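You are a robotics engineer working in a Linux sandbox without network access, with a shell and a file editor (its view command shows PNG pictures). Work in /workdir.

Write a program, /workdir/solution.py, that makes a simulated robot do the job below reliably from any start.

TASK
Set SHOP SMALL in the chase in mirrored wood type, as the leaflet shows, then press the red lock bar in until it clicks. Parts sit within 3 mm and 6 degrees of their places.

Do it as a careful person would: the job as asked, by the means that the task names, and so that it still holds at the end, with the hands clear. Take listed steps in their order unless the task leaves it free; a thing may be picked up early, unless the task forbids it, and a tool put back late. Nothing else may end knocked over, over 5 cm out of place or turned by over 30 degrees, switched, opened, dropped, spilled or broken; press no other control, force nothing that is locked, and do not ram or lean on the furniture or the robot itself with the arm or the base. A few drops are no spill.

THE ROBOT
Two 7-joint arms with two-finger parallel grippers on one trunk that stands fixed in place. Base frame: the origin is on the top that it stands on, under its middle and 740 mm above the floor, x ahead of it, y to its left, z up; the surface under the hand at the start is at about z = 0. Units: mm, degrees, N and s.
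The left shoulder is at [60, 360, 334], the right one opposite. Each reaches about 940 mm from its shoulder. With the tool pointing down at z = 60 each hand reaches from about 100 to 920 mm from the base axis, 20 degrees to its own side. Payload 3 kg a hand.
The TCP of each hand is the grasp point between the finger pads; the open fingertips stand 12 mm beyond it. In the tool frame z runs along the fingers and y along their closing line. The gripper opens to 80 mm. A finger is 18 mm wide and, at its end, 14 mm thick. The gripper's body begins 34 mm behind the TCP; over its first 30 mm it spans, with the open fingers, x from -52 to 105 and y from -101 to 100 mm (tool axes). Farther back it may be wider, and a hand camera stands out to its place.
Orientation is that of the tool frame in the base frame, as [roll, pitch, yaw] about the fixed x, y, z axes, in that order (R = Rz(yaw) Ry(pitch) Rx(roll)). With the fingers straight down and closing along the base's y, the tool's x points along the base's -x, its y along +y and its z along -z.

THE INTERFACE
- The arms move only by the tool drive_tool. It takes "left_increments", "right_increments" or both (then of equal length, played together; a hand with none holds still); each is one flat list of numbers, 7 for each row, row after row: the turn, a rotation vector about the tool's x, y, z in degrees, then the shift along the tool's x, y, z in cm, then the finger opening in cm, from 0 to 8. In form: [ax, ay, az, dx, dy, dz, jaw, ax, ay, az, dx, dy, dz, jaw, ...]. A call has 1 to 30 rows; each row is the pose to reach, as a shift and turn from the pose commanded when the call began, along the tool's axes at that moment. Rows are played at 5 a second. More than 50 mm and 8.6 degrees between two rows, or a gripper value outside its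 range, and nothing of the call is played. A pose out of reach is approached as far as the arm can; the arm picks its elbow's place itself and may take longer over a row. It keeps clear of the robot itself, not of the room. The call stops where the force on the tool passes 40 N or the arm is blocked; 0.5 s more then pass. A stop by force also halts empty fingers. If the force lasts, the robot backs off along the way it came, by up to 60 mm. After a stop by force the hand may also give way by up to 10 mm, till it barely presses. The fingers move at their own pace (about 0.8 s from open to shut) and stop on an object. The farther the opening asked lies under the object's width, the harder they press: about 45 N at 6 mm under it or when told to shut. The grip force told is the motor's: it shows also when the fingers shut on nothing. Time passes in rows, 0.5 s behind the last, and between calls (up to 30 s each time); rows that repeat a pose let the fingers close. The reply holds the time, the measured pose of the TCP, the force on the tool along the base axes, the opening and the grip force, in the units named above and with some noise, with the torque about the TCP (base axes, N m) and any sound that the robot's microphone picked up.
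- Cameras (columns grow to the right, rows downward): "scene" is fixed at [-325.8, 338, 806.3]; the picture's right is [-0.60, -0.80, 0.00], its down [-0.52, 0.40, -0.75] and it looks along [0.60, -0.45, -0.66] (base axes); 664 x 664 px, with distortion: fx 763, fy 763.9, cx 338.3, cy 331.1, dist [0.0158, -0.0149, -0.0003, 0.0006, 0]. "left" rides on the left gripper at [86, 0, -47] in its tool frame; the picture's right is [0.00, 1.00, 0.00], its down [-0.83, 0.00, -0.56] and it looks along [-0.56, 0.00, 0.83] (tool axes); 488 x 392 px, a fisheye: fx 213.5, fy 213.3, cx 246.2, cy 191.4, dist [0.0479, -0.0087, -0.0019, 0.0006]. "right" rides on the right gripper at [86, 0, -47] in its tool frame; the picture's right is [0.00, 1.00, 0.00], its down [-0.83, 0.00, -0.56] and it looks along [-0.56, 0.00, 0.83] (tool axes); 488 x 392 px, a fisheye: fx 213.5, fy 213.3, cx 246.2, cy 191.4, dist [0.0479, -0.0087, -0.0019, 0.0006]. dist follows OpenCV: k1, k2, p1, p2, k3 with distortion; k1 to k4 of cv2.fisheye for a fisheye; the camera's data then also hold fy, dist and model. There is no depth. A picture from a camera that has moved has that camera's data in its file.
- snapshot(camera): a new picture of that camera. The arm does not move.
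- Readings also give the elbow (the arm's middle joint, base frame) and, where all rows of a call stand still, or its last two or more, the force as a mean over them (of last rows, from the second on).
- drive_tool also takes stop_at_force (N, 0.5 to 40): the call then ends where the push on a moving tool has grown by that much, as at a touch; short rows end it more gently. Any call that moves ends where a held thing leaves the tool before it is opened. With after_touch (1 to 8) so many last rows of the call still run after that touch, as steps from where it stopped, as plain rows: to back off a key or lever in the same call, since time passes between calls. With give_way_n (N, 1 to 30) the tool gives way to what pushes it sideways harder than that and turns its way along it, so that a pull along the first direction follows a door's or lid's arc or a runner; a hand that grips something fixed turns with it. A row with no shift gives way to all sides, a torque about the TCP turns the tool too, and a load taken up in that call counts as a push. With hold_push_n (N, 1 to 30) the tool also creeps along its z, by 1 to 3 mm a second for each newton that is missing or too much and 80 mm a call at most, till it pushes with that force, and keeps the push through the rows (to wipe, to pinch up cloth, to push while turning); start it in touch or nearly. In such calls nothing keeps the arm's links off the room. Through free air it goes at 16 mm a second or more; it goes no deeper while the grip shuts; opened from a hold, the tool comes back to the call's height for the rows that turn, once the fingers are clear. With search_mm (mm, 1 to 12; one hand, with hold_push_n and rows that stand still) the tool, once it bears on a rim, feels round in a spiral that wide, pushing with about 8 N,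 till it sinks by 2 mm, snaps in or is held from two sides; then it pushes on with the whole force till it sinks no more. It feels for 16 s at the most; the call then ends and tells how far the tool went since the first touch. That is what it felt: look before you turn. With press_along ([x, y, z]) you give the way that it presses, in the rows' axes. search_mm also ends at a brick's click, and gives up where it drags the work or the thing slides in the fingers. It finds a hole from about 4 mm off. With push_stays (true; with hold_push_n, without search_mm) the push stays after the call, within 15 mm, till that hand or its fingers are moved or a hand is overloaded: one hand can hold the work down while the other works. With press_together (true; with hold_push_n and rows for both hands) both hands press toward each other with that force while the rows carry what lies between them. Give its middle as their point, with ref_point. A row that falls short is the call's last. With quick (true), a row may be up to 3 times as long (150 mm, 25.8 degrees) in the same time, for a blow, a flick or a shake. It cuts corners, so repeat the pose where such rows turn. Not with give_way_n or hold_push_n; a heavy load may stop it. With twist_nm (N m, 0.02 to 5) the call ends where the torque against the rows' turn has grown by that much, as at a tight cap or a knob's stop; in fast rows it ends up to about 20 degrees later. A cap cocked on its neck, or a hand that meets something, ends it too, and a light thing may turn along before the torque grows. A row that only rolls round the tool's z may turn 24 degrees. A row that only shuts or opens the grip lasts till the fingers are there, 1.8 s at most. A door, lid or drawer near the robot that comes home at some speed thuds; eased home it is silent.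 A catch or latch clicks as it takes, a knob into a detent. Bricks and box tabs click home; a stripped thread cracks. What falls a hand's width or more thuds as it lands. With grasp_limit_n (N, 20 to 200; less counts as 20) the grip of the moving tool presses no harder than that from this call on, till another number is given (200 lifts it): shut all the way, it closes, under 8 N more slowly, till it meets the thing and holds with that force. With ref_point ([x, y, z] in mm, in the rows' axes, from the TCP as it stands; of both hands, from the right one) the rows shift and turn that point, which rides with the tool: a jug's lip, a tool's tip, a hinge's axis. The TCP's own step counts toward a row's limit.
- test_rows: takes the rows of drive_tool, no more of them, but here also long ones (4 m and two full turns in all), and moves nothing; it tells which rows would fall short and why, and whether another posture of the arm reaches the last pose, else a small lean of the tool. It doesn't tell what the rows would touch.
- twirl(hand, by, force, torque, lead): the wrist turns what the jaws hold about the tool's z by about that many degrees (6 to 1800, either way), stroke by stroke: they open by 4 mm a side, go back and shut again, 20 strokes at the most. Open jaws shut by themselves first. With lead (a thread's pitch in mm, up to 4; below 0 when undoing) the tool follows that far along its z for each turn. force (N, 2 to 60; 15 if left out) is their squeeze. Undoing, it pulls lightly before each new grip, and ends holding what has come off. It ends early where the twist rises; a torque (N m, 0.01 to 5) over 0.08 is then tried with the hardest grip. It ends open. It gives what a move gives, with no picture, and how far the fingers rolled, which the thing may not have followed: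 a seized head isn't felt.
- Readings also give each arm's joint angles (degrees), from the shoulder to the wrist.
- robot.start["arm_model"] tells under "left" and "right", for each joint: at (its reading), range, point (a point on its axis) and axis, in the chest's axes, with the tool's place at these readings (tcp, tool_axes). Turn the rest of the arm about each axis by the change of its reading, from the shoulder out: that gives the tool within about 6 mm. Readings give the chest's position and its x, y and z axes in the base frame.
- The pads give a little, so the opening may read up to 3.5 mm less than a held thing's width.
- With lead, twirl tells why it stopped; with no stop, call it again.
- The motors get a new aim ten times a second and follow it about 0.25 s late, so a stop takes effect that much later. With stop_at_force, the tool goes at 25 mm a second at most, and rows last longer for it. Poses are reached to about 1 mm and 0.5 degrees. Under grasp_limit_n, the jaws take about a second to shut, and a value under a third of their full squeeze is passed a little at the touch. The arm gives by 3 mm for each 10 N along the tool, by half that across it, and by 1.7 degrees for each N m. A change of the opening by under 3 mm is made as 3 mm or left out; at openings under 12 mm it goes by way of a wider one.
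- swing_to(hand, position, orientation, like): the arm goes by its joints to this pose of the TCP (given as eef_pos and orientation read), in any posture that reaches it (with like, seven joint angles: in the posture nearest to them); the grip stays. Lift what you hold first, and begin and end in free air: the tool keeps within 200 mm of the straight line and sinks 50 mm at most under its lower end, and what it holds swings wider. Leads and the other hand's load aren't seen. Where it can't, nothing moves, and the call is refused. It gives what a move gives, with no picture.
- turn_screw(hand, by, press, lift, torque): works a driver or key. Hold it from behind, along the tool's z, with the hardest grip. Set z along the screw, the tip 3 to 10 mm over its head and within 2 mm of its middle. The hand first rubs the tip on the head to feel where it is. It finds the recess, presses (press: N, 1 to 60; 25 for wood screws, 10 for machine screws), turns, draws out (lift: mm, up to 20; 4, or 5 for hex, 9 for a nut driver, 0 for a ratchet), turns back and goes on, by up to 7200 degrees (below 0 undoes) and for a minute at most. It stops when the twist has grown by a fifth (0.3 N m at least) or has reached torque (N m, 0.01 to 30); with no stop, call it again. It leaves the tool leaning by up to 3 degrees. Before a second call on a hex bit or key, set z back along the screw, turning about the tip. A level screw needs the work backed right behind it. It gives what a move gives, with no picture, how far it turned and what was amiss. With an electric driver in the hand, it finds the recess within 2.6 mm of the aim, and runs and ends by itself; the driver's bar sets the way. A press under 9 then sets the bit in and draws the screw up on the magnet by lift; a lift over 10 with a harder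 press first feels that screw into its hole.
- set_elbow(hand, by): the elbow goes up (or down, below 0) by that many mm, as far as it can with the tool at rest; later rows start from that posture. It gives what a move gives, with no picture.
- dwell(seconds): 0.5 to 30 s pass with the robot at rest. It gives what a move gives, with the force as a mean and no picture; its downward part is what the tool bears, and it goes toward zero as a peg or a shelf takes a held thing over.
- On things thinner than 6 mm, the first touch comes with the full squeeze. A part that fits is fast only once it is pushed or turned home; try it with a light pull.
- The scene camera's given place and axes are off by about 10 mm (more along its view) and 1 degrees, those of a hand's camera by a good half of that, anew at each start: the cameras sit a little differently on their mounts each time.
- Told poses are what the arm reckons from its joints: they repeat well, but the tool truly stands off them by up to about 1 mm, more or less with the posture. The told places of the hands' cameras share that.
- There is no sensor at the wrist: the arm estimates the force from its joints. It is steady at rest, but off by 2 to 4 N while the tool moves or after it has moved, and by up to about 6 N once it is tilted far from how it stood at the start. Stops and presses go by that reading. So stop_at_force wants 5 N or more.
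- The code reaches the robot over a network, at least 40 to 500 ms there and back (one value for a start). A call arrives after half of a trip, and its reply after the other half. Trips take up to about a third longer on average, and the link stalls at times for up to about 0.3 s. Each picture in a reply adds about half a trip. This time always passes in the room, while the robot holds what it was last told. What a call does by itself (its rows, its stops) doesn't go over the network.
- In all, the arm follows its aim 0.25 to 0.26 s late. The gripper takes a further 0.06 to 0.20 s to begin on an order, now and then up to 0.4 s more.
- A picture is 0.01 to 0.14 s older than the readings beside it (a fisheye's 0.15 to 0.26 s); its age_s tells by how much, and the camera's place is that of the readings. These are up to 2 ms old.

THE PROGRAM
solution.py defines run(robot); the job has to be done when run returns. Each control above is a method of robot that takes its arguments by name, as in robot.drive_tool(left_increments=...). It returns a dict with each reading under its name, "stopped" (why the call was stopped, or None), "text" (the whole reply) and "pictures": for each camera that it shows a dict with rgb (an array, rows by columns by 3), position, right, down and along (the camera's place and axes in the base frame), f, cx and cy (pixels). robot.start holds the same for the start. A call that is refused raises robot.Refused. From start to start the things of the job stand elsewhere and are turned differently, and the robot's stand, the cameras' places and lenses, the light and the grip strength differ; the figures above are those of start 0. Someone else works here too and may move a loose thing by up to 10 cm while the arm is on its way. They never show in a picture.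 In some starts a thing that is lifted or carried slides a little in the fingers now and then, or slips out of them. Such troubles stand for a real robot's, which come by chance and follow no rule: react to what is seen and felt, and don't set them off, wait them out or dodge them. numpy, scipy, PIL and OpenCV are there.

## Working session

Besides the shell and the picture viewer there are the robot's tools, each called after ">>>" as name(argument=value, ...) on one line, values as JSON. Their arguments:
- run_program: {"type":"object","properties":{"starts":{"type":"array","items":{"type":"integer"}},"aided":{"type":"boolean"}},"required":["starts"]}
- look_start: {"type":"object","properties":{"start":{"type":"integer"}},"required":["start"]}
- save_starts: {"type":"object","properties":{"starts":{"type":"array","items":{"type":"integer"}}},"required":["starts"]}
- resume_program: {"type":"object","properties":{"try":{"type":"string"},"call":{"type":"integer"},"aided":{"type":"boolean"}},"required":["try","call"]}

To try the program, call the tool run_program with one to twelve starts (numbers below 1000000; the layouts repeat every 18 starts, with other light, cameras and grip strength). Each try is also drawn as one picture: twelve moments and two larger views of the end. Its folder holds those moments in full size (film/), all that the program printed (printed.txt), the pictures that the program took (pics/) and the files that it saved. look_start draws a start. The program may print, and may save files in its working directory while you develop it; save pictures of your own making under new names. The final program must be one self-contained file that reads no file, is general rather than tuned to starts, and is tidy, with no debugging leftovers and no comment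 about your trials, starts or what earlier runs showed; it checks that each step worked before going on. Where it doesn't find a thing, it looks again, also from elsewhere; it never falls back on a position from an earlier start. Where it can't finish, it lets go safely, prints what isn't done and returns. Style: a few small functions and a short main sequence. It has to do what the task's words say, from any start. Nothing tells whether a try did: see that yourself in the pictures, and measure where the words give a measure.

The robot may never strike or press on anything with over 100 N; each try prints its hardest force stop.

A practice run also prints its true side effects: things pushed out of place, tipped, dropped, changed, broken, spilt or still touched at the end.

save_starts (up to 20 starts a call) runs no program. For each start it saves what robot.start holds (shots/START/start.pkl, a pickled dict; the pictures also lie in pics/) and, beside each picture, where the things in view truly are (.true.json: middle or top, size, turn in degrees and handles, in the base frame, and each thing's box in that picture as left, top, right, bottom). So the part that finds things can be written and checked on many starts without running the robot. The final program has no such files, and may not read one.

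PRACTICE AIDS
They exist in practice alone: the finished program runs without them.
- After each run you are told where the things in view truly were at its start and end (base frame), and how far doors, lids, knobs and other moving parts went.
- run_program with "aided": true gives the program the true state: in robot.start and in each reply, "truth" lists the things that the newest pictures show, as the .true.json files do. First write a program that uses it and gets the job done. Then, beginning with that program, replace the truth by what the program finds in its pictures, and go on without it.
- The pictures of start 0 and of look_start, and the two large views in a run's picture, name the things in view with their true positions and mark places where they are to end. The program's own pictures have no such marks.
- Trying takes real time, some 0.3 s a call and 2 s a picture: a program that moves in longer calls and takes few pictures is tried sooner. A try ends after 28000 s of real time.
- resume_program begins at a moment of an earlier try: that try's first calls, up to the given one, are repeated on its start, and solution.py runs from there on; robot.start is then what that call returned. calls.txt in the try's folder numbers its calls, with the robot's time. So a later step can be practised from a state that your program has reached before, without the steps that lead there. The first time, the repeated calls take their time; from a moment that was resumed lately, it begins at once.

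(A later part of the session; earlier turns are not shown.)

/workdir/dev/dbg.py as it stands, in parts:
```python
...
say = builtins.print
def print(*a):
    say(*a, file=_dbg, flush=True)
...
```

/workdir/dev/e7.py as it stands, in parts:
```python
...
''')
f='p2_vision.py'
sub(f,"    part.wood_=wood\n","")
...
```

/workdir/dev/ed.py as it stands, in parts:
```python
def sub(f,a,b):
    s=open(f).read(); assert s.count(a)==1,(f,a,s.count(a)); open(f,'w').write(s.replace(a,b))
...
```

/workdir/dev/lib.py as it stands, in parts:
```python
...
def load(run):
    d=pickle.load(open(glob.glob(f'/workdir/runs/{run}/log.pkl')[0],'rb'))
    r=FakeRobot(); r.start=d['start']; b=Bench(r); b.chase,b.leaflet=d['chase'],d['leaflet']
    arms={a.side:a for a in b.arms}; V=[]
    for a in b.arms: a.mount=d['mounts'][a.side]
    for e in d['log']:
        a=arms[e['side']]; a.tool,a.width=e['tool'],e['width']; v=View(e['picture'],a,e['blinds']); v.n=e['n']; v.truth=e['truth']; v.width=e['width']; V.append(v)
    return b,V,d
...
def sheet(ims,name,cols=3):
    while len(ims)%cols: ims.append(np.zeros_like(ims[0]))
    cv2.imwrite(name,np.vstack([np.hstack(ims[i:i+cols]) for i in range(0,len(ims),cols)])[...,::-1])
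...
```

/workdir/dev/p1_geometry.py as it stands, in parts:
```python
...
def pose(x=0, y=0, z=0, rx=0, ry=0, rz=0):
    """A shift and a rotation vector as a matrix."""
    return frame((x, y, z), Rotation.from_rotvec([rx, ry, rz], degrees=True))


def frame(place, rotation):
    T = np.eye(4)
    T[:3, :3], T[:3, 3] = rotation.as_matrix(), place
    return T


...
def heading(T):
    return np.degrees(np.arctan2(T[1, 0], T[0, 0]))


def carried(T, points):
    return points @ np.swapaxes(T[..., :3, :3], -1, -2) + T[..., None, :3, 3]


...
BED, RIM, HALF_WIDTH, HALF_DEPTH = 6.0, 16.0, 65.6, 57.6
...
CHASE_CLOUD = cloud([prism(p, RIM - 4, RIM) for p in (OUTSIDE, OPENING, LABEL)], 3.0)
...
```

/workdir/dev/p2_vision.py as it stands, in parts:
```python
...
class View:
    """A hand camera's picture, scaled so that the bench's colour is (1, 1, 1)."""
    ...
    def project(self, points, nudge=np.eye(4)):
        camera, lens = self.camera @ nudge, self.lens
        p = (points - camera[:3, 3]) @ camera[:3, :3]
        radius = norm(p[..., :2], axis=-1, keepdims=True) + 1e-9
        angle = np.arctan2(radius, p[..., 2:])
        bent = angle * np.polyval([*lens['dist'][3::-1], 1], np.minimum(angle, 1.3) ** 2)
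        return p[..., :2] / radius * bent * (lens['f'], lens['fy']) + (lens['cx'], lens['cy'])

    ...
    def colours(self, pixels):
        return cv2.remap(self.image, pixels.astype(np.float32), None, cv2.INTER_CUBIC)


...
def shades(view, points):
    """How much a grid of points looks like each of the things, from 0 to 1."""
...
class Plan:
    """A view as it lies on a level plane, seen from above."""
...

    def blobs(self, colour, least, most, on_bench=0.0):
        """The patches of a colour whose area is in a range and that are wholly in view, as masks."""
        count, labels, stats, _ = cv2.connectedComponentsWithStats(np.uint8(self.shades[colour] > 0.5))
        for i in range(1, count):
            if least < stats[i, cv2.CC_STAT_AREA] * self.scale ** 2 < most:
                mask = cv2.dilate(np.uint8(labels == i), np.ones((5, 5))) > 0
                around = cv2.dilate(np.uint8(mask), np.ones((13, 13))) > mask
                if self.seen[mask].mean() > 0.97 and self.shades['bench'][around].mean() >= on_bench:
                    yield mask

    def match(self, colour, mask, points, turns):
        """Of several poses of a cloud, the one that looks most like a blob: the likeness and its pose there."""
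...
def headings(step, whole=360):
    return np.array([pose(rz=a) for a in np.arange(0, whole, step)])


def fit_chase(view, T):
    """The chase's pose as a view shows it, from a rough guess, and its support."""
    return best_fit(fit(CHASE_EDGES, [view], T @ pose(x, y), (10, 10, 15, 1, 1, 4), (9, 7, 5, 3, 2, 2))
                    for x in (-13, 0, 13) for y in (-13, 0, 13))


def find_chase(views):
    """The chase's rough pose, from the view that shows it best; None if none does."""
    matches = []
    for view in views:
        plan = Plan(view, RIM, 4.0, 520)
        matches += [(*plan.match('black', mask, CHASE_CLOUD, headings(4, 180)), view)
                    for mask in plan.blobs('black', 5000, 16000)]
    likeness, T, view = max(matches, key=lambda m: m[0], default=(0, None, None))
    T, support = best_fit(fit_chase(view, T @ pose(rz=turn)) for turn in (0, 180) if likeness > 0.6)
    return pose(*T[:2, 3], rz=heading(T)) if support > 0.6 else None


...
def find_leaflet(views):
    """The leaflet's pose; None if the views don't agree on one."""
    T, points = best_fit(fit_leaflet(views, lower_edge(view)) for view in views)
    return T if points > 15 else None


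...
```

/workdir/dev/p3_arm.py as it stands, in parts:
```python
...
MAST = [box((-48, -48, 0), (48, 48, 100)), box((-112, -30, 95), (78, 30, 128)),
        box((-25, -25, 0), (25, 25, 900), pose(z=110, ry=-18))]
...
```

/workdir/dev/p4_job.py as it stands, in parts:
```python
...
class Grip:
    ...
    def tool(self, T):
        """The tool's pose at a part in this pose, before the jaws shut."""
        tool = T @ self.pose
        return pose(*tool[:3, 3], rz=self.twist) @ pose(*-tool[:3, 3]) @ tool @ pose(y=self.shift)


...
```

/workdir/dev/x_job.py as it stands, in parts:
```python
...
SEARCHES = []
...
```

```bash
cd /workdir/dev; cat p5_main.py; echo -------; cat dbg.py; echo ------; cat x_job.py; echo -----; cat mk.sh ed.py lib.py sum.sh
```

```text
# ------------------------------------------------------------------ handling

def line_up(bench, name, goal, sets):
    """Hover over a part until a fresh picture bears out the plan for it; return the part and the move."""
    move = None
    for looks in range(12):
        part = bench.find(name)
        if looks < 3 or not hovers(move, part):
            move = sets and plan_setting(bench, part, goal) or plan_laying(bench, part, goal) or plan_laying(bench, part, goal, 20)
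        if looks and hovers(move, part):
            return part, move
        if move is None:
            bench.loose.remove(part)
            bench.search(name, part.middle)
            continue
        try:
            bench.travel(move.arm, move.start)
        except Setback as setback:
            print('NO TRAVEL', setback)  # DEBUG
            bench.failed += [(move.arm, move.grip.tool(part.pose))] * 2
        bench.notice(bench.snap(move.arm, 80))
    raise Setback(f'there is no way to grip the {name}')


def hovers(move, part):
    return move and near(move.arm.tool, raised(move.grip.tool(part.pose)))


def holds(move):
    return -4 < move.arm.width - move.grip.width < (7 if move.grip.twist else 2.5)


def check_hold(part, move):
    if not holds(move):
        raise Setback(f'the {part.name} slipped out')


def take(bench, part, move):
    arm, tool = move.arm, move.grip.tool(part.pose)
    bench.loose.remove(part)
    arm.drive([pose(*30 * unit((0, 0, 1) - tool[2, 1] * tool[:3, 1])) @ tool], move.grip.opening, rest=2)
    if not arm.drive([tool], step=2.5, stop_at_force=8)['stopped']:
        arm.drive(jaw=0, rest=5)
    if not holds(move):
        release(arm, move.grip.opening)
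        raise Setback(f"the {part.name} wasn't gripped")
    arm.drive([raised(tool)], step=12)
    check_hold(part, move)


def carry(bench, part, move, joints):
    bench.travel(move.arm, joints, carried(inv(move.grip.pose), part.kind.skin))


def in_hand(part, view, held):
    """How a part sits in the hand that took a view, starting from how it should."""
    model = Part(part.name, view.tool @ held).edges(view)
    if part.kind.colour == 'black':
        body = part.kind.body(WOOD)
        model = np.vstack([model[model[:, 9] < 0], body[body[:, 2] < 19]])
    T, support = fit(model, [view], view.tool @ held, (2.5, 0.7, 2.5, 0.3, 3, 1), (8, 5, 3, 2, 2), pivot=view.tool)
    print('held', part.name, offset(inv(view.tool) @ T @ inv(held)), '%.2f' % support)  # DEBUG
    return inv(view.tool) @ T


def release(arm, width):
    arm.drive(jaw=width, rest=4)
    arm.drive([raised(arm.tool)], step=12)


def lay(bench, part, move, held):
    """Put a held part down on the bench."""
    move.arm.drive([raised(move.goal, -0.5) @ inv(held)], step=2.5, stop_at_force=8)
    check_hold(part, move)
    release(move.arm, move.grip.width + SPARE)
    bench.laid.append(part.name)
    laid = Part(part.name, Part(part.name, move.goal).flat, 400)
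    if laid.tumbled:
        bench.search(laid.name, laid.middle)
    else:
        bench.loose.append(laid)


def locate_chase(bench, view, blinds=()):
    """The chase's pose as the arm that took the view has to reckon with it."""
    blinds = [*blinds, *[b for part in bench.set for b in part.boxes(1.5)]]
    T, support = fit(CHASE_EDGES, [view], bench.chase, (2, 2, 1, 0.3, 0.3, 0.5), blinds=blinds)
    return T if support > 0.5 else bench.chase


def seat(bench, part, move, view, held, slot):
    """Lower a held part into the chase with room to spare, feel it home and let go of it."""
    arm = move.arm
    place = locate_chase(bench, view, placed(arm.tool @ held, part.kind.boxes, 2)) @ slot
    flip = inv(bench.chase @ slot) @ move.goal

    def go(x, y, z, turn=0, step=2.5, **touch):
        reply = arm.drive([place @ pose(x, y, z, rz=turn) @ flip @ inv(held)], step=step, **touch)
        check_hold(part, move)
        if touch: print('   ', np.array([x, y, z]), '->', (inv(place) @ arm.tool @ held)[:3, 3], reply[arm.side + '_contact_force'])  # DEBUG
        return (inv(place) @ arm.tool @ held)[:3, 3]

    def sink(x, y, z, turn=0, short_by=4):
        height = go(x, y, z, turn, stop_at_force=8)[2]
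        if height > max(z, 0) + short_by:
            raise Setback(f'the {part.name} met something on its way in')
        return height

    if part.name == 'bar':
        go(0, 0, 26)
        sink(0, 0, -2, short_by=7)
    elif part.name == 'strip':
        go(0, 0, 16, 20, step=6)
        go(0, 0, max(2, sink(0, 0, 2, 20)))
        sink(0, 0, -2)
    else:
        y = -2 if slot[1, 3] > 0 else 0
        z = 13 if slot[0, 3] - part.kind.size[0] / 2 < 6 - HALF_WIDTH else 3    # over the rim for a row's last
        go(-6, y, 28)
        sink(-6, y, z)
        x = go(3, y, z, step=0.7, stop_at_force=6)[0]
        if x < -1.5:
            x = go(3, y, z, step=0.7, stop_at_force=10)[0]
        z = sink(x, y, -2)
        if y:
            go(x, 0.7, z + 0.3)
    release(arm, move.grip.width + 4)
    bench.set.append(Part(part.name, bench.chase @ slot @ flip))


def let_go(arm):
    """Put down whatever a hand holds, and lift it clear."""
    with suppress(Setback):
        if arm.jaw == 0 and arm.width > 5:
            arm.drive([raised(arm.tool, 12 - arm.tool[2, 3])], step=2.5, stop_at_force=7)
            arm.drive(jaw=min(80, arm.width + 4), rest=4)
        if arm.tool[2, 3] < 100:
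            arm.drive([raised(arm.tool, 100 - arm.tool[2, 3])], step=12)


def recover(bench, part, move):
    """After a setback: put the part back if it is still held, and see where it lies. Returns the views."""
    arm = move.arm
    bench.failed.append((arm, move.grip.tool(part.pose)))
    if arm.jaw == 0 and arm.width > 5:
        with suppress(Setback):
            arm.drive([raised(arm.tool)], step=12)
            carry(bench, part, move, move.start)
    let_go(arm)
    return bench.search(part.name, arm.tool[:3, 3])[1]


def shift(bench, part, move, slot):
    """Carry a part into its slot or on to the bench; return the views that show the outcome."""
    try:
        take(bench, part, move)
        carry(bench, part, move, move.end)
        view = bench.snap(move.arm)
        check_hold(part, move)
        held = in_hand(part, view, inv(move.grip.pose))
        if move.sets:
            seat(bench, part, move, view, held, slot)
            return [bench.snap(move.arm, 80)]
        lay(bench, part, move, held)
        return []
    except Setback as setback:
        print('SETBACK', setback, bench.robot.n)  # DEBUG
        return recover(bench, part, move)


# ------------------------------------------------------------------ in the chase

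def astray(bench, part, views, mm=3):
    """Whether the views that show a set part's place all fail to show it there, within mm and 6 degrees."""
    verdicts = []
    for view in views:
        top = part.middle + (0, 0, 12)
        if view.shows(top[None])[0] and norm(view.camera[:3, 3] - top) < 260:
            chase = locate_chase(bench, view)
            meant = Part(part.name, chase @ inv(bench.chase) @ part.pose)
            others = [b for other in bench.set if other is not part for b in other.boxes()] + placed(chase, CHASE_WALLS)
            seen = refit(meant, view, others, (2, 2, 0.1, 0.3, 0.3, 3))
            verdicts.append(seen.support > 0.3 and near(seen.pose, meant.pose, mm, 6))
            if not verdicts[-1] or part is bench.set[-1]: print('set', part.name, offset(inv(meant.pose) @ seen.pose)[[0, 1, 5]], '%.2f' % seen.support, verdicts[-1])  # DEBUG
    return verdicts and not any(verdicts)


def review(bench, views, first):
    """Check the set parts from this number on. One that is well out of place is loose again, as are those after it."""
    for i, part in list(enumerate(bench.set))[first:]:
        if astray(bench, part, views):
            del bench.set[i]
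            found, views = bench.search(part.name, part.middle)
            if found and norm(found.middle - part.middle) < 60:
                if distance(carried(found.pose, part.kind.skin), part.boxes()).max() > 5 or rest_of(found.pose):
                    bench.loose += bench.set[i:]
                    del bench.set[i:]
                    return
                bench.loose.remove(found)
            bench.set.insert(i, part)


def fill(bench, slots):
    """Set parts in their slots, in order, until all are seen to be there. Strays in the chase are cleared away first."""
    first, opening = len(bench.set), [box((-HALF_WIDTH, -HALF_DEPTH, 0), (HALF_WIDTH, HALF_DEPTH, 99), bench.chase)]
    for _ in range(2 * len(slots) + 16):
        name, slot = slots[len(bench.set) - first]
        strays = [part.name for part in bench.loose if distance(carried(part.pose, part.kind.skin), opening).min() < 0]
        clear = strays in ([], [name])
        part, move = line_up(bench, name if clear else strays[-1], bench.chase @ slot, clear)
        review(bench, shift(bench, part, move, slot), first)
        if len(bench.set) == first + len(slots):
            return
    raise Setback(f"the {name} won't go in")


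def hand_over_chase(bench, spot, opening):
    """Hover with the handier arm over a tool pose in the chase; return the arm, that pose and the chase."""
    options = [(arm, T, *arm.postures((bench.chase @ T)[None], bench.tall(arm), 45))
               for arm in bench.arms for T in (spot, spot @ pose(rz=180))]
    for arm, T, joints, cost in sorted(options, key=lambda o: o[3][0] + o[0].parked + abs(o[2] - o[0].joints).max() / 200):
        if np.isfinite(cost[0]):
            with suppress(Setback):
                bench.travel(arm, joints[0])
                return arm, T, locate_chase(bench, bench.snap(arm, opening))
    raise Setback('no hand can get to the chase')


def push_up(bench, parts, gap, places, opening, tip):
    """Push parts across a gap, away from the lock bar's side, with the fingertips at a height."""
    edge = min(carried(inv(bench.chase) @ part.pose, part.kind.skin)[:, 1].min() for part in parts)
    homes = [pose(*bench.chase[:3, 1] * gap) @ part.pose for part in parts]
    for tolerance in (2.5, 3, 5):
        arm, tool, chase = hand_over_chase(bench, hand_at(0, edge - 9, tip + 12, 90), opening)
        for x in places:
            above, behind, home, back = (chase @ pose(x, y, z) @ tool
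                                         for y, z in ((-4, 25), (-4, 0), (gap + 1.3, 0), (gap - 3, 0)))
            arm.drive([above])
            if not arm.drive([behind], step=2.5, stop_at_force=8)['stopped']:
                reply = arm.drive([home], step=2, rest=1)
                print('  pushed', offset(inv(home) @ arm.tool), reply[arm.side + '_contact_force'])  # DEBUG
                arm.drive([back], step=8)
            arm.drive([raised(arm.tool, 25)], step=8)
        arm.drive([raised(chase @ tool, 45)])
        for part, home in zip(parts, homes):
            part.pose = home
        view = bench.snap(arm, 80)
        if not any(astray(bench, part, [view], tolerance) for part in parts):
            return
    raise Setback(f"the {parts[0].name} and its row won't go home")


def press_bar(bench):
    """Press on the lock bar's handle, harder each time, until it clicks; return a view of the chase."""
    arm, tool, chase = hand_over_chase(bench, hand_at(0, BAR_Y, BED + 36 + 12, 90), 0)
    for force in (15, 28, 37):
        arm.drive([raised(chase @ tool, 10)])
        arm.drive([raised(chase @ tool, -22)], step=1.5, stop_at_force=force)
        print('pressed', force, (arm.tool - chase @ tool)[2, 3], [a.clicked for a in bench.arms])  # DEBUG
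        if any(arm.clicked for arm in bench.arms):
            arm.drive([raised(chase @ tool, 60)])
            return bench.snap(arm, 80)
    raise Setback("the lock bar won't click")


# ------------------------------------------------------------------ the job

FAR_Y, STRIP_Y, NEAR_Y, BAR_Y = 36.6, 10.6, -15.4, -47.0
STRIP_GAP, ROW_GAP = 30, 18.2    # how far short of their places these are let go, as a finger has to fit in behind


def row(names, y):
    """Names and slots, from the chase's right wall leftward."""
    ends = HALF_WIDTH - np.cumsum([0] + [KINDS[name].size[0] for name in names])
    return [(name, pose((right + left) / 2, y, BED)) for name, right, left in zip(names, ends, ends[1:])]


def job(bench):
    bench.survey()
    print(len(bench.loose), '; '.join(show(p) for p in bench.loose))  # DEBUG
    fill(bench, row([*'SHOP', 'block'], FAR_Y) + [('strip', pose(0, STRIP_Y - STRIP_GAP, BED))])
    push_up(bench, bench.set[-1:], STRIP_GAP, [0], 80, BED + 3)
    fill(bench, row('SMALL', NEAR_Y - ROW_GAP))
    push_up(bench, bench.set[-5:], ROW_GAP, [39, -45, -9], 12, RIM + 1.5)
    fill(bench, [('bar', pose(0, BAR_Y, BED))])
    view = press_bar(bench)
    amiss = [part.name for part in bench.set if part.name != 'strip' and astray(bench, part, [view])]    # the rows hide it
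    if amiss:
        raise Setback(f"the bar is locked, but not seen in their places are: {', '.join(amiss)}")


def run(robot):
    bench = Bench(robot)
    try:
        job(bench)
    except (Setback, robot.Refused) as trouble:
        print(f"Not done: {trouble}. In the chase: {' '.join(part.name for part in bench.set) or 'nothing'}.")
    for arm in bench.arms:
        let_go(arm)

-------
# ---- debugging wrapper
import pickle, time, traceback, builtins
np.set_printoptions(suppress=True, precision=1, linewidth=170)
LOG, CALLS = [], []
_dbg = open('dbg.txt', 'w')
say = builtins.print
def print(*a):
    say(*a, file=_dbg, flush=True)
class Spy:
    def __init__(self, robot):
        self._r = robot; self.start = robot.start; self.Refused = robot.Refused; self.n = 0; self.last = robot.start
    def __getattr__(self, k):
        f = getattr(self._r, k)
        def g(**kw):
            self.n += 1
            try: r = f(**kw)
            except self.Refused as x:
                self.n -= 1
                print('   #%d REFUSED' % self.n, k, x); raise
            if k == 'snapshot':
                self.truth = r.get('truth'); return r
            self.last = r
            CALLS.append((self.n, k, kw, {a: b for a, b in r.items() if a not in ('text', 'truth', 'pictures')}))
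            stopped = r.get('stopped') or ''
            if (stopped and 'as was asked' not in stopped) or r.get('heard'): print('   #%d t=%.0f' % (self.n, r['t']), k, stopped[:90], r.get('heard'))
            return r
        return g
_View = View.__init__
def _vinit(self, picture, arm, blinds):
    _View(self, picture, arm, blinds)
    LOG.append(dict(picture=picture, side=arm.side, tool=arm.tool, width=arm.width, blinds=blinds, mount=arm.mount, n=arm.robot.n, truth=arm.robot.truth))
    self.index = len(LOG) - 1
View.__init__ = _vinit
def show(p): return '%s(%.1f,%.1f,%.1f y%.1f r%.0f s%.2f)' % (p.name, *p.middle, heading(p.pose), p.doubt, p.support)
_take = take
def take(bench, part, move):
    print('#%d take' % bench.robot.n, show(part), move.arm.side, '%.1f' % move.cost, 'lean %.0f' % np.degrees(np.arccos(-(part.pose @ move.grip.pose)[2, 2].clip(-1, 1))), move.grip.twist, move.grip.shift, 'SET' if move.sets else 'LAY %d>%d %s' % (rest_of(part.pose), rest_of(move.goal), move.goal[:3, 3]), 'w%d' % move.grip.width)
    return _take(bench, part, move)
------
_search = Bench.search
def search(self, name, place):
    first = len(LOG); known = [(p.name, p.pose) for p in self.loose + self.set]
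    part, views = _search(self, name, place)
    true = [(t['centre'], t['yaw'], t['tilt']) for v in LOG[first:first + 1] for t in v['truth'] or [] if (t['name'][-1].upper() == name or t['name'].endswith(' ' + name)) and norm(np.subtract(t['centre'][:2], place[:2])) < 200]
    print('#%d search' % self.robot.n, name, place, len(views), 'views from', first, part and show(part) + ' rest %d' % rest_of(part.pose), 'true', true)
    SEARCHES.append(dict(name=name, spot=place, views=list(range(first, len(LOG))), known=known))
    return part, views
Bench.search = search
SEARCHES = []
def run(robot):
    robot = Spy(robot)
    bench = Bench(robot)
    try:
        job(bench); say('DONE')
    except Exception as e:
        print(traceback.format_exc()); say('FAILED', repr(e))
    for arm in bench.arms: let_go(arm)
    say('cpu %.0f' % time.process_time(), 'searches', len(SEARCHES), 'chase', bench.chase[:3, 3], '%.1f' % heading(bench.chase))
    pickle.dump(SEARCHES, open('drops.pkl', 'wb'))
    pickle.dump(dict(log=LOG, calls=CALLS, chase=bench.chase, leaflet=bench.leaflet, mounts={a.side: a.mount for a in bench.arms}, start={k: v for k, v in robot.start.items() if k != 'pictures'}), open('log.pkl', 'wb'))
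-----
#!/bin/bash
cd /workdir/dev; cat "$@" > ../solution.py; python -m py_compile ../solution.py && echo built
def sub(f,a,b):
    s=open(f).read(); assert s.count(a)==1,(f,a,s.count(a)); open(f,'w').write(s.replace(a,b))
def cut(f,a,b,new):
    s=open(f).read(); i=s.index(a); j=s.index(b,i+1) if b else len(s); open(f,'w').write(s[:i]+new+s[j:])
import os
import pickle,time,sys,json,glob
exec(''.join(open(f'/workdir/dev/{f}.py').read() for f in ('p1_geometry','p2_vision','p3_arm','p4_job')))
np.set_printoptions(suppress=True,precision=1,linewidth=170)
def yaw(T): return np.degrees(np.arctan2(T[1, 0], T[0, 0]))
def show(p): return '%s(%.1f,%.1f,%.1f y%.1f r%.0f s%.2f)' % (p.name, *p.middle, yaw(p.pose), p.doubt, p.support)
class FakeRobot:
    Refused=KeyError
def load(run):
    d=pickle.load(open(glob.glob(f'/workdir/runs/{run}/log.pkl')[0],'rb'))
    r=FakeRobot(); r.start=d['start']; b=Bench(r); b.chase,b.leaflet=d['chase'],d['leaflet']
    arms={a.side:a for a in b.arms}; V=[]
    for a in b.arms: a.mount=d['mounts'][a.side]
    for e in d['log']:
        a=arms[e['side']]; a.tool,a.width=e['tool'],e['width']; v=View(e['picture'],a,e['blinds']); v.n=e['n']; v.truth=e['truth']; v.width=e['width']; V.append(v)
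    return b,V,d
def draw(view,im,P,col,k,r=10):
    for p in view.project(P):
        if abs(p).max()<2000: cv2.circle(im,(int((p[0]+.5)*k*16-8),int((p[1]+.5)*k*16-8)),r,col,-1,cv2.LINE_AA,4)
def big(view,k): return cv2.resize(view.lens['rgb'],None,fx=k,fy=k,interpolation=cv2.INTER_CUBIC)
def sheet(ims,name,cols=3):
    while len(ims)%cols: ims.append(np.zeros_like(ims[0]))
    cv2.imwrite(name,np.vstack([np.hstack(ims[i:i+cols]) for i in range(0,len(ims),cols)])[...,::-1])
def overlay(v,part,blinds=(),k=6,half=48):
    c=v.project(part.middle[None])[0].astype(int); x0,y0=np.clip(c-half,0,(488-2*half,392-2*half))
    im=cv2.resize(v.lens['rgb'][y0:y0+2*half,x0:x0+2*half],None,fx=k,fy=k,interpolation=cv2.INTER_CUBIC)
    pts,pix,out=find_edges(v,part.edges(v),part.pose,2,blinds)
    pr=v.project(carried(part.pose,pts))
    for p,q,o in zip(pr,pix,out):
        ok=np.isfinite(q).all() and abs((p-q)@o)<.8
        P=tuple(((p-(x0,y0)+.5)*k).astype(int).tolist()); cv2.circle(im,P,2,(0,255,0) if ok else (255,0,0),-1)
        if np.isfinite(q).all() and not ok: cv2.line(im,P,tuple(((q-(x0,y0)+.5)*k).astype(int).tolist()),(255,255,0),1)
    cv2.putText(im,'%s %.2f'%(part.name,part.support),(5,20),0,.6,(255,255,255),2)
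    return im
NAMES={'spacing block':'block','spacing strip':'strip','lock bar':'bar'}
def true_parts(things):
    out=[]
    for t in things or []:
        n=t['name']; n=n[-1].upper() if n.startswith('type letter') else NAMES.get(n)
        if n is None: continue
        T=pose(*t['centre'],rz=t['yaw'])
        if n=='bar' and t['tilt']>45: out.append(Part(n,pose(*t['centre'][:2],0,rz=t['yaw'])@KINDS[n].resting(pose(rx=90))))
        else: out.append(Part(n,pose(*t['centre'][:2],t['foot_top_z'][0],rz=t['yaw'])))
    return out
#!/bin/bash
# notable lines of a batch of tries
cd /workdir/runs; for d in $1_*; do echo "== $d"; grep "search\|SETBACK\|False$\|NO TRAVEL\|LAY [1245]\|LAY [0-5]>[1245]\|Error\|Setback\|passed 40\|blocked" $d/dbg.txt | sed 's/: stopped (.* hand): the held thing left the tool; the commanded pose is now the measured one/ DROP/; s/views from/v/' | cut -c1-170; done
```

```bash
cd /workdir/runs/030_start29; ls . pics | head -80; cat dbg.txt | tail -20; cat pics/$(ls pics | grep json | sed -n 4p); head -30 calls.txt | cut -c1-200
```

```text
.:
calls.txt
dbg.txt
film
film.png
pics
printed.txt
solution.py

pics:
000_left.json
000_left.png
000_right.json
000_right.png
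000_scene.json
000_scene.png
007_left.json
007_left.png
012_left.json
012_left.png
020_right.json
020_right.png
025_right.json
025_right.png
032_left.json
032_left.png
037_left.json
037_left.png
042_left.json
042_left.png
047_left.json
047_left.png
052_left.json
052_left.png
058_left.json
058_left.png
062_left.json
062_left.png
067_left.json
067_left.png
072_left.json
072_left.png
078_right.json
078_right.png
083_right.json
083_right.png
088_right.json
088_right.png
093_right.json
093_right.png
098_right.json
098_right.png
103_right.json
103_right.png
107_right.json
107_right.png
112_right.json
112_right.png
117_right.json
117_right.png
Traceback (most recent call last):
  File "solution.py", line 1515, in run
    job(bench); say('DONE')
    ~~~^^^^^^^
  File "solution.py", line 1441, in job
    bench.survey()
    ~~~~~~~~~~~~^^
  File "solution.py", line 935, in survey
    raise Setback("the chase or the leaflet can't be found")
<run_path>.Setback: the chase or the leaflet can't be found

{"position": [333.8, 249.8, 357.0], "right": [0.0021, 1.0, -0.0003], "down": [0.8258, -0.0016, 0.5639], "along": [0.5639, -0.0014, -0.8258], "f": 213.5, "cx": 246.2, "cy": 191.4, "fy": 213.3, "dist": [0.0479, -0.0087, -0.0019, 0.0006], "model": "fisheye", "age_s": 0.186}1 0.9 s drive_tool
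2 1.8 s drive_tool
3 4.3 s swing_to
4 6.5 s swing_to
5 7.7 s drive_tool
6 8.0 s snapshot
7 11.2 s swing_to
8 14.2 s swing_to
9 15.4 s drive_tool
10 15.7 s snapshot
11 18.2 s swing_to
12 20.5 s swing_to
13 22.6 s swing_to
14 24.4 s swing_to
15 25.6 s drive_tool
16 25.9 s snapshot
17 29.2 s swing_to
18 32.2 s swing_to
19 33.4 s drive_tool
20 33.6 s snapshot
21 38.8 s swing_to
22 41.0 s swing_to
23 42.9 s swing_to
24 44.1 s drive_tool
25 44.3 s snapshot
26 51.1 s swing_to
27 53.9 s swing_to
28 55.1 s drive_tool
29 55.3 s snapshot
30 63.4 s swing_to
```

```bash
cd /workdir/dev; cat > t_a.py <<'E'
exec(open('lib.py').read())
b,V,d=load('030_start28')
arms={a.side:a for a in b.arms}
for a in b.arms: a.mount=np.eye(4)
views=[]
for f in sorted(glob.glob('/workdir/runs/030_start29/pics/*.png'))[3:]:
    j=json.load(open(f[:-3]+'json')); j['rgb']=cv2.imread(f)[...,::-1].copy()
    a=arms[f.split('_')[-1][:-4]]
    cam=frame(j['position'],Rotation.from_matrix(np.column_stack([j['right'],j['down'],j['along']])))
    mount=frame((86,0,-47),Rotation.from_matrix(np.column_stack([(0,1,0),(-.8258,0,-.5639),(-.5639,0,.8258)])))
    a.tool=cam@inv(mount); a.width=80
    views.append(View(j,a,MAST+a.base))
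if __name__=='__main__':
  sheet([v.lens['rgb'][::2,::2].copy() for v in views[:16]],'/tmp/s.png',4)
  print(find_chase(views[:4]), find_leaflet(views[:4]))
  for i,v in enumerate(views):
    plan=Plan(v,RIM,4.0,520)
    print(i,v.tool[:3,3],[(int(m.sum()*16),'%.2f'%plan.match('black',m,CHASE_CLOUD,headings(4,180))[0],plan.points[m].mean(0)) for m in plan.blobs('black',2000,30000)])
E
python t_a.py
```

```text
None [[  0.7   0.7  -0.  388.6]
 [ -0.7   0.7  -0.  -38. ]
 [ -0.    0.    1.    0. ]
 [  0.    0.    0.    1. ]]
0 [419.8 249.6 310. ] [(32992, '0.33', array([501.7, 646.1,  16. ]))]
1 [400.1 220.8 310.2] [(12096, '0.38', array([ 249.9, -184. ,   16. ])), (39408, '0.26', array([406.4, -19.9,  16. ])), (9696, '0.22', array([480.9, 623.3,  16. ]))]
2 [ 419.9 -249.1  309.9] [(9008, '0.03', array([550.3, -97.2,  16. ])), (8176, '0.01', array([471. ,  -2.3,  16. ]))]
3 [ 400.2 -221.1  309.8] [(36256, '0.64', array([ 271.3, -149.1,   16. ])), (6448, '0.00', array([ 523.5, -100.6,   16. ])), (6192, '0.01', array([438.6,  -6.1,  16. ]))]
4 [449.8 479.5 319.8] [(16048, '0.17', array([612.5, 102.9,  16. ]))]
5 [379.7 480.1 319.9] [(7904, '0.09', array([298.7,  59.3,  16. ])), (8240, '0.08', array([293.2, 474.7,  16. ])), (26112, '0.34', array([ 97.8, 586.3,  16. ]))]
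6 [330.1  59.2 319.9] [(30896, '0.57', array([ 260.6, -137.2,   16. ])), (13024, '0.25', array([447.5, 222.2,  16. ])), (32944, '0.52', array([398.2, 508.3,  16. ]))]
7 [299.6  61.  319.8] [(4480, '0.04', array([-118.7, -372.7,   16. ])), (28192, '0.58', array([ 280.8, -135.8,   16. ])), (9312, '0.19', array([326.7, 228.3,  16. ]))]
8 [400.  249.8 320.3] [(18560, '0.41', array([492.4, 570.1,  16. ]))]
9 [398.8 250.  319.6] [(20880, '0.33', array([318.9,  20.3,  16. ]))]
10 [160.1 161.2 320.1] [(20416, '0.33', array([-204.7, -296.1,   16. ])), (4480, '0.00', array([-240.4,  182.8,   16. ]))]
11 [639.1 330.1 319.5] [(13856, '0.27', array([241.2,  28. ,  16. ])), (51824, '0.05', array([569.7, 208.2,  16. ]))]
12 [640.4 330.1 320.3] [(12160, '0.16', array([380.6, 350.4,  16. ])), (18576, '0.17', array([260.9, 464.6,  16. ]))]
13 [ 449.4 -479.1  319.8] [(10944, '0.07', array([544. , -51.2,  16. ]))]
14 [ 380.4 -480.9  319.8] [(36848, '0.63', array([ 267.9, -149.1,   16. ]))]
15 [329.8 -59.3 319.9] [(32176, '0.50', array([ 263.6, -134.2,   16. ])), (7440, '0.05', array([ 567.8, -136.4,   16. ])), (6768, '0.03', array([488.8, -47.7,  16. ])), (17024, '0.35', array([462.7, 354.4,  16. ])), (6256, '0.01', array([336.9, 422.9,  16. ]))]
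16 [300.4 -61.  319.9] [(31216, '0.63', array([ 266.2, -148.4,   16. ])), (12512, '0.25', array([318. , 359.3,  16. ]))]
17 [ 400.7 -249.5  319.9] [(34080, '0.68', array([ 265.4, -154.5,   16. ]))]
18 [ 399.  -249.9  320.4] [(33744, '0.68', array([ 266.9, -152.2,   16. ])), (8960, '0.03', array([540.2, -81.3,  16. ])), (8288, '0.04', array([458.3,  14.9,  16. ]))]
19 [ 160.6 -161.   320.2] [(22192, '0.38', array([-195.5,  293.2,   16. ]))]
20 [ 638.9 -330.1  320.3] [(35472, '0.59', array([ 277.6, -149.2,   16. ])), (7440, '0.07', array([491.4, -65. ,  16. ]))]
21 [ 640.9 -329.9  319.8] [(13792, '0.19', array([1119. , -676.7,   16. ]))]
```

View /tmp/s.png

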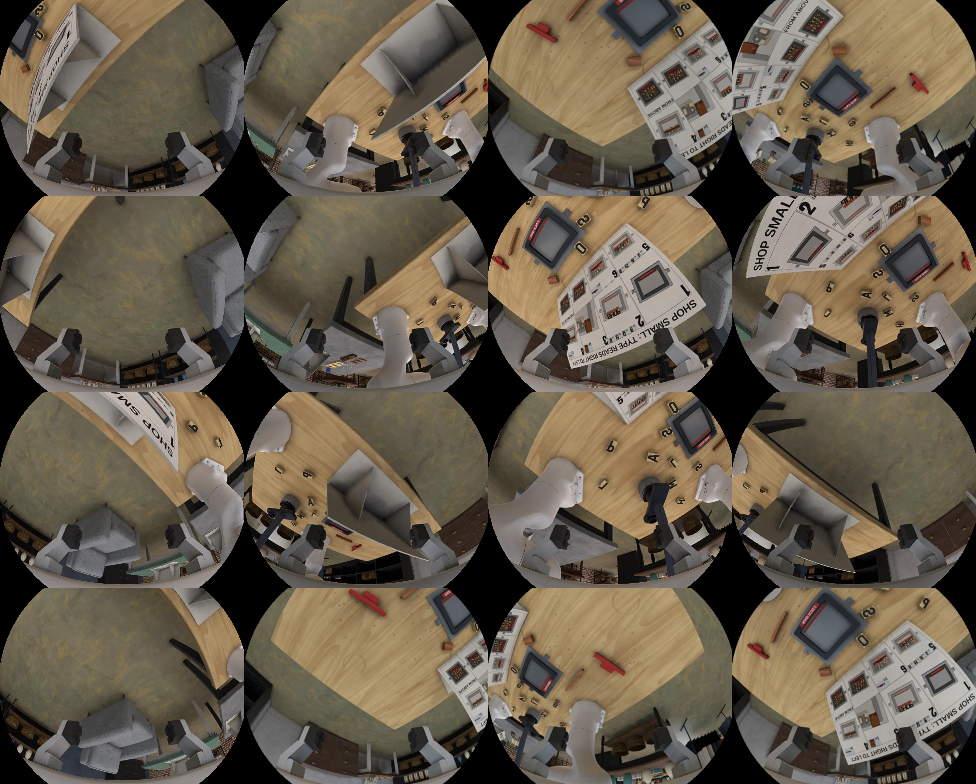

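```bash
cd /workdir/dev; cat > t_b.py <<'E'
__name__='x'
exec(open('t_a.py').read())
def top(v,c,tag):
    g=np.arange(-130,130,1.0); x,y=np.meshgrid(c[0]+g,c[1]+g); P=np.dstack([x,y,np.full(x.shape,RIM)])
    col=v.colours(v.project(P)); s=shades(v,P)['black']
    im=np.hstack([np.uint8(np.clip(col*150,0,255)),np.uint8(np.dstack([s]*3)*255)]).copy(); cv2.putText(im,tag,(3,12),0,.45,(255,0,0),1)
    return im
ims=[top(views[3],(270,-150),'29')]
T,s=fit_chase(views[3],pose(270,-152,rz=-45)); print(T,s)
def stats(v,T,tag):
    pts={'frame':[(x,y,RIM) for x in (-75,75) for y in range(-60,61,20)],'bed':[(x,y,BED) for x in (-40,0,40) for y in (-20,10,40)],'plate':[(x,y,BED) for x in (-93,93) for y in range(-60,61,20)]}
    print(tag,' '.join('%s %s'%(k,np.array2string(np.median(v.colours(v.project(carried(T,np.array(p,float))[None]))[0],0),precision=2)) for k,p in pts.items()))
for r in sorted(glob.glob('/workdir/runs/0[23][09]_*/log.pkl')):
    r=r.split('/')[-2]
    b,V,d=load(r)
    v=min(V[:4],key=lambda v:norm(v.project(b.chase[:3,3][None])[0]-(244,170)))
    stats(v,b.chase,r)
    if r[:3]=='030' and len(ims)<6: ims.append(top(v,b.chase[:3,3],r))
for a in (45,135,225,315):
    T,s=fit_chase(views[3],pose(270,-152,rz=a)); print(a,s,T[:3,3],heading(T))
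    if s>.6: stats(views[3],T,'29')
sheet(ims,'/tmp/s.png',2)
E
python t_b.py
```

```text
[[   0.7    0.7    0.   270.6]
 [  -0.7    0.7   -0.  -153. ]
 [  -0.     0.     1.    10. ]
 [   0.     0.     0.     1. ]] 0.8253968253968254
020_start10 frame [0.27 0.36 0.58] bed [0.62 0.82 1.31] plate [0.49 0.63 1.01]
020_start11 frame [0.25 0.32 0.53] bed [0.54 0.7  1.13] plate [0.43 0.54 0.86]
020_start12 frame [0.25 0.33 0.53] bed [0.57 0.72 1.1 ] plate [0.48 0.62 0.94]
020_start13 frame [0.23 0.29 0.45] bed [0.5  0.63 0.96] plate [0.46 0.57 0.86]
020_start14 frame [0.23 0.28 0.44] bed [0.49 0.61 0.92] plate [0.4  0.49 0.75]
020_start15 frame [0.24 0.3  0.47] bed [0.56 0.71 1.1 ] plate [0.47 0.58 0.88]
020_start16 frame [0.21 0.27 0.44] bed [0.47 0.61 0.95] plate [0.38 0.48 0.76]
020_start17 frame [0.22 0.29 0.45] bed [0.49 0.64 1.02] plate [0.4  0.51 0.82]
020_start2 frame [0.22 0.26 0.42] bed [0.48 0.59 0.9 ] plate [0.39 0.48 0.72]
020_start7 frame [0.28 0.35 0.56] bed [0.63 0.8  1.24] plate [0.5  0.63 0.98]
020_start8 frame [0.24 0.3  0.48] bed [0.53 0.67 1.04] plate [0.46 0.57 0.88]
020_start9 frame [0.21 0.26 0.4 ] bed [0.47 0.58 0.88] plate [0.41 0.5  0.74]
029_start0 frame [0.27 0.35 0.54] bed [0.59 0.76 1.14] plate [0.5  0.64 0.95]
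029_start1 frame [0.24 0.3  0.46] bed [0.56 0.71 1.07] plate [0.47 0.58 0.86]
029_start10 frame [0.27 0.35 0.57] bed [0.62 0.82 1.3 ] plate [0.49 0.64 1.02]
029_start11 frame [0.24 0.32 0.53] bed [0.54 0.7  1.12] plate [0.43 0.54 0.86]
029_start12 frame [0.25 0.33 0.53] bed [0.57 0.72 1.11] plate [0.49 0.61 0.94]
029_start13 frame [0.23 0.29 0.45] bed [0.51 0.63 0.98] plate [0.46 0.57 0.87]
029_start14 frame [0.23 0.27 0.42] bed [0.48 0.59 0.91] plate [0.4  0.49 0.74]
029_start15 frame [0.24 0.3  0.47] bed [0.55 0.71 1.1 ] plate [0.48 0.59 0.9 ]
029_start2 frame [0.22 0.28 0.43] bed [0.48 0.6  0.91] plate [0.4  0.49 0.73]
029_start3 frame [0.25 0.3  0.46] bed [0.56 0.66 0.98] plate [0.42 0.51 0.73]
029_start7 frame [0.27 0.34 0.55] bed [0.62 0.79 1.21] plate [0.49 0.62 0.96]
029_start9 frame [0.21 0.26 0.41] bed [0.47 0.58 0.88] plate [0.4  0.49 0.74]
030_start18 frame [0.3  0.38 0.59] bed [0.72 0.91 1.33] plate [0.58 0.71 1.04]
030_start19 frame [0.3  0.38 0.57] bed [0.68 0.84 1.22] plate [0.57 0.7  1.  ]
030_start20 frame [0.28 0.36 0.58] bed [0.6  0.78 1.21] plate [0.49 0.63 0.94]
030_start21 frame [0.29 0.36 0.54] bed [0.64 0.79 1.15] plate [0.5  0.61 0.86]
030_start22 frame [0.23 0.3  0.49] bed [0.54 0.69 1.11] plate [0.43 0.55 0.86]
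030_start23 frame [0.31 0.4  0.63] bed [0.75 0.94 1.41] plate [0.56 0.7  1.06]
030_start24 frame [0.29 0.38 0.6 ] bed [0.67 0.87 1.32] plate [0.58 0.74 1.13]
030_start25 frame [0.29 0.36 0.56] bed [0.68 0.84 1.23] plate [0.57 0.7  1.03]
030_start26 frame [0.28 0.35 0.54] bed [0.63 0.78 1.16] plate [0.52 0.63 0.92]
030_start27 frame [0.22 0.26 0.41] bed [0.46 0.57 0.86] plate [0.39 0.48 0.7 ]
030_start28 frame [0.22 0.28 0.41] bed [0.51 0.62 0.94] plate [0.4  0.48 0.7 ]
45 0.43253968253968256 [ 267.9 -162.2    1.6] 44.551353255027486
135 0.645320197044335 [ 270.7 -153.    10.2] 134.88635558289204
29 frame [0.22 0.28 0.45] bed [0.51 0.64 0.97] plate [0.39 0.49 0.74]
225 0.49603174603174605 [ 274.1 -165.3   20.7] -135.35684707613112
315 0.8253968253968254 [ 270.6 -153.    10. ] -45.134105287236636
29 frame [0.22 0.28 0.45] bed [0.49 0.62 0.96] plate [0.4  0.49 0.74]
```

View /tmp/s.png

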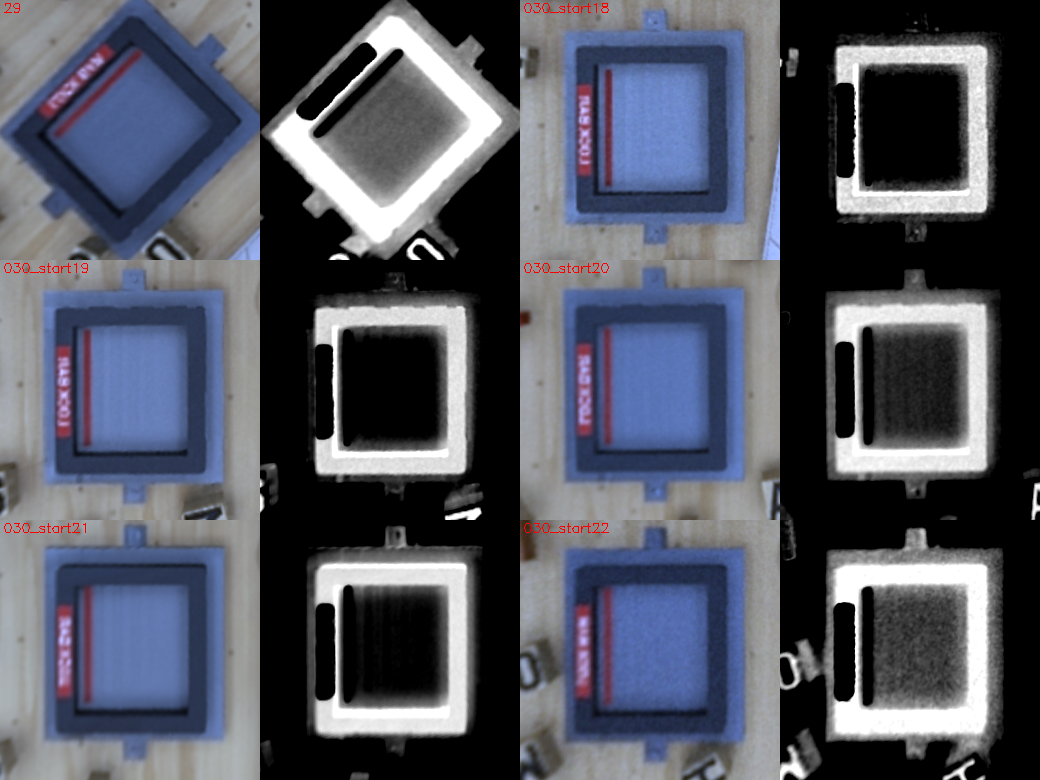

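```bash
cd /workdir/dev; python - <<'E'
from ed import *
sub('p2_vision.py','def blobs(self, colour, least, most, on_bench=0.0):','def blobs(self, colour, least, most, on_bench=0.0, level=0.5):')
sub('p2_vision.py','np.uint8(self.shades[colour] > 0.5))','np.uint8(self.shades[colour] > level))')
sub('p2_vision.py',"for mask in plan.blobs('black', 5000, 16000)]","for level in (0.5, 0.65, 0.8, 0.9) for mask in plan.blobs('black', 5000, 16000, 0, level)]")
sub('x_job.py',"""    say('cpu %.0f' % time.process_time(), 'searches', len(SEARCHES), 'chase', bench.chase[:3, 3], '%.1f' % heading(bench.chase))""","""    say('cpu %.0f' % time.process_time(), 'searches', len(SEARCHES))""")
E
cat > t_b.py <<'E'
__name__='x'
exec(open('t_a.py').read())
def test(views,tag,true):
    out=[]
    for i,view in enumerate(views):
        plan = Plan(view, RIM, 4.0, 520)
        ms=[(*plan.match('black', mask, CHASE_CLOUD, headings(4, 180)),level) for level in (0.5, 0.65, 0.8, 0.9) for mask in plan.blobs('black', 5000, 16000, 0, level)]
        good=[m for m in ms if norm(m[1][:2,3]-true[:2])<30]; bad=[m[0] for m in ms if norm(m[1][:2,3]-true[:2])>=30]
        out.append('[%s|%.2f]'%(' '.join('%.2f'%m[0] for m in good),max(bad,default=0)))
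    T=find_chase(views)
    print(tag,None if T is None else T[:2,3]-true[:2],*out)
test(views[:4],'29',np.array((270,-152)))
for r in sorted(glob.glob('/workdir/runs/0[23][09]_*/log.pkl')):
    r=r.split('/')[-2]
    if r[:3]=='020': continue
    b,V,d=load(r)
    for a in b.arms: a.mount=np.eye(4)
    test(V[:4],r,b.chase[:3,3])
E
python t_b.py
```

```text
29 [ 0.7 -1. ] [|0.33] [|0.38] [|0.00] [0.63 0.64 0.61|0.00]
029_start0 [-3.   2.5] [0.54|0.00] [0.68 0.69 0.69 0.67|0.00] [0.70 0.64 0.64|0.00] [0.68 0.68 0.68 0.69|0.00]
029_start1 [-5.2 -4.9] [0.57 0.56|0.19] [0.59 0.67 0.69 0.65|0.00] [0.73 0.67 0.64 0.65|0.00] [0.67 0.66 0.67 0.67|0.00]
029_start10 [6.7 4.5] [0.70 0.69 0.67 0.66|0.00] [0.75 0.75 0.74 0.74|0.00] [0.70 0.69 0.67|0.00] [0.70 0.70 0.66 0.65|0.00]
029_start11 [-0.8 -1.5] [|0.00] [|0.27] [|0.36] [0.66 0.66 0.66 0.65|0.00]
029_start12 [7.  1.6] [0.69 0.68 0.67 0.67|0.00] [0.68 0.69 0.69 0.70|0.00] [0.70 0.67 0.66|0.00] [0.70 0.71 0.70 0.71|0.00]
029_start13 [ 9.6 -2. ] [|0.46] [0.70 0.69 0.68 0.66|0.00] [0.74 0.71 0.68 0.64|0.00] [0.68 0.69 0.63|0.00]
029_start14 [-3.7 -0.8] [0.59 0.57|0.00] [0.66 0.67 0.66|0.00] [0.72 0.68 0.66|0.00] [0.63 0.65 0.64|0.00]
029_start15 [0.6 4.2] [|0.24] [|0.66] [0.68 0.65 0.63 0.63|0.00] [0.63 0.65 0.60 0.59|0.00]
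029_start2 [-12.3  -1.2] [0.63 0.63 0.63 0.63|0.00] [0.68 0.66 0.65|0.00] [0.70 0.65 0.64|0.00] [0.68 0.68 0.69|0.00]
029_start3 [ 2.9 -2.8] [0.72 0.66 0.65 0.65|0.00] [0.71 0.72 0.71 0.71|0.00] [0.71 0.66 0.65|0.23] [0.68 0.67 0.65 0.65|0.00]
029_start7 [-15.4   3.2] [0.69 0.65 0.65|0.00] [0.70 0.71 0.67 0.67|0.00] [0.65 0.65|0.00] [0.72 0.72 0.71 0.71|0.00]
029_start9 [6.7 1.4] [0.58|0.00] [0.68 0.69 0.69|0.00] [0.73 0.67 0.65 0.65|0.00] [0.65 0.65 0.67|0.00]
030_start18 [-1.6 -1.3] [|0.00] [|0.65] [0.63 0.63 0.62|0.00] [0.65 0.65 0.65|0.00]
030_start19 [-1.5  0.1] [0.66 0.65 0.64|0.00] [0.67 0.66 0.66|0.00] [0.72 0.68 0.68|0.00] [0.70 0.70 0.69|0.00]
030_start20 [-3.6  1.6] [0.64|0.20] [0.72 0.67 0.66 0.67|0.00] [0.68 0.67 0.67|0.00] [0.69 0.69 0.69|0.00]
030_start21 [8.9 4. ] [0.69 0.65 0.63 0.63|0.00] [0.70 0.71 0.71 0.72|0.00] [0.68 0.68 0.67|0.00] [0.68 0.70 0.65 0.56|0.00]
030_start22 [1.4 4.3] [|0.00] [|0.62] [0.68 0.65 0.66 0.66|0.00] [0.69 0.69 0.69|0.00]
030_start23 [10.5 -1.4] [0.65 0.64 0.64|0.00] [0.75 0.75 0.74|0.00] [0.65 0.64|0.00] [0.72 0.72 0.72|0.00]
030_start24 [-3.   4.2] [|0.00] [0.70 0.70 0.70|0.00] [0.65 0.64|0.00] [0.69 0.69 0.62|0.00]
030_start25 [-1.3  5.2] [0.63 0.62 0.62|0.00] [0.71 0.71 0.71|0.00] [0.64 0.64|0.00] [0.69 0.69 0.68|0.00]
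030_start26 [-9.6  4.2] [|0.00] [0.67 0.68 0.69 0.69|0.00] [0.71 0.67 0.67 0.68|0.00] [0.66 0.66|0.62]
030_start27 [-3.7  3.6] [0.59 0.57 0.56|0.20] [0.66 0.67 0.67|0.00] [0.70 0.68 0.66 0.66|0.00] [0.60 0.63 0.61|0.00]
030_start28 [-9.   0.4] [0.68 0.65 0.65|0.00] [0.67 0.68 0.66|0.00] [0.70 0.70 0.66 0.65|0.00] [0.66 0.68 0.68|0.00]
```

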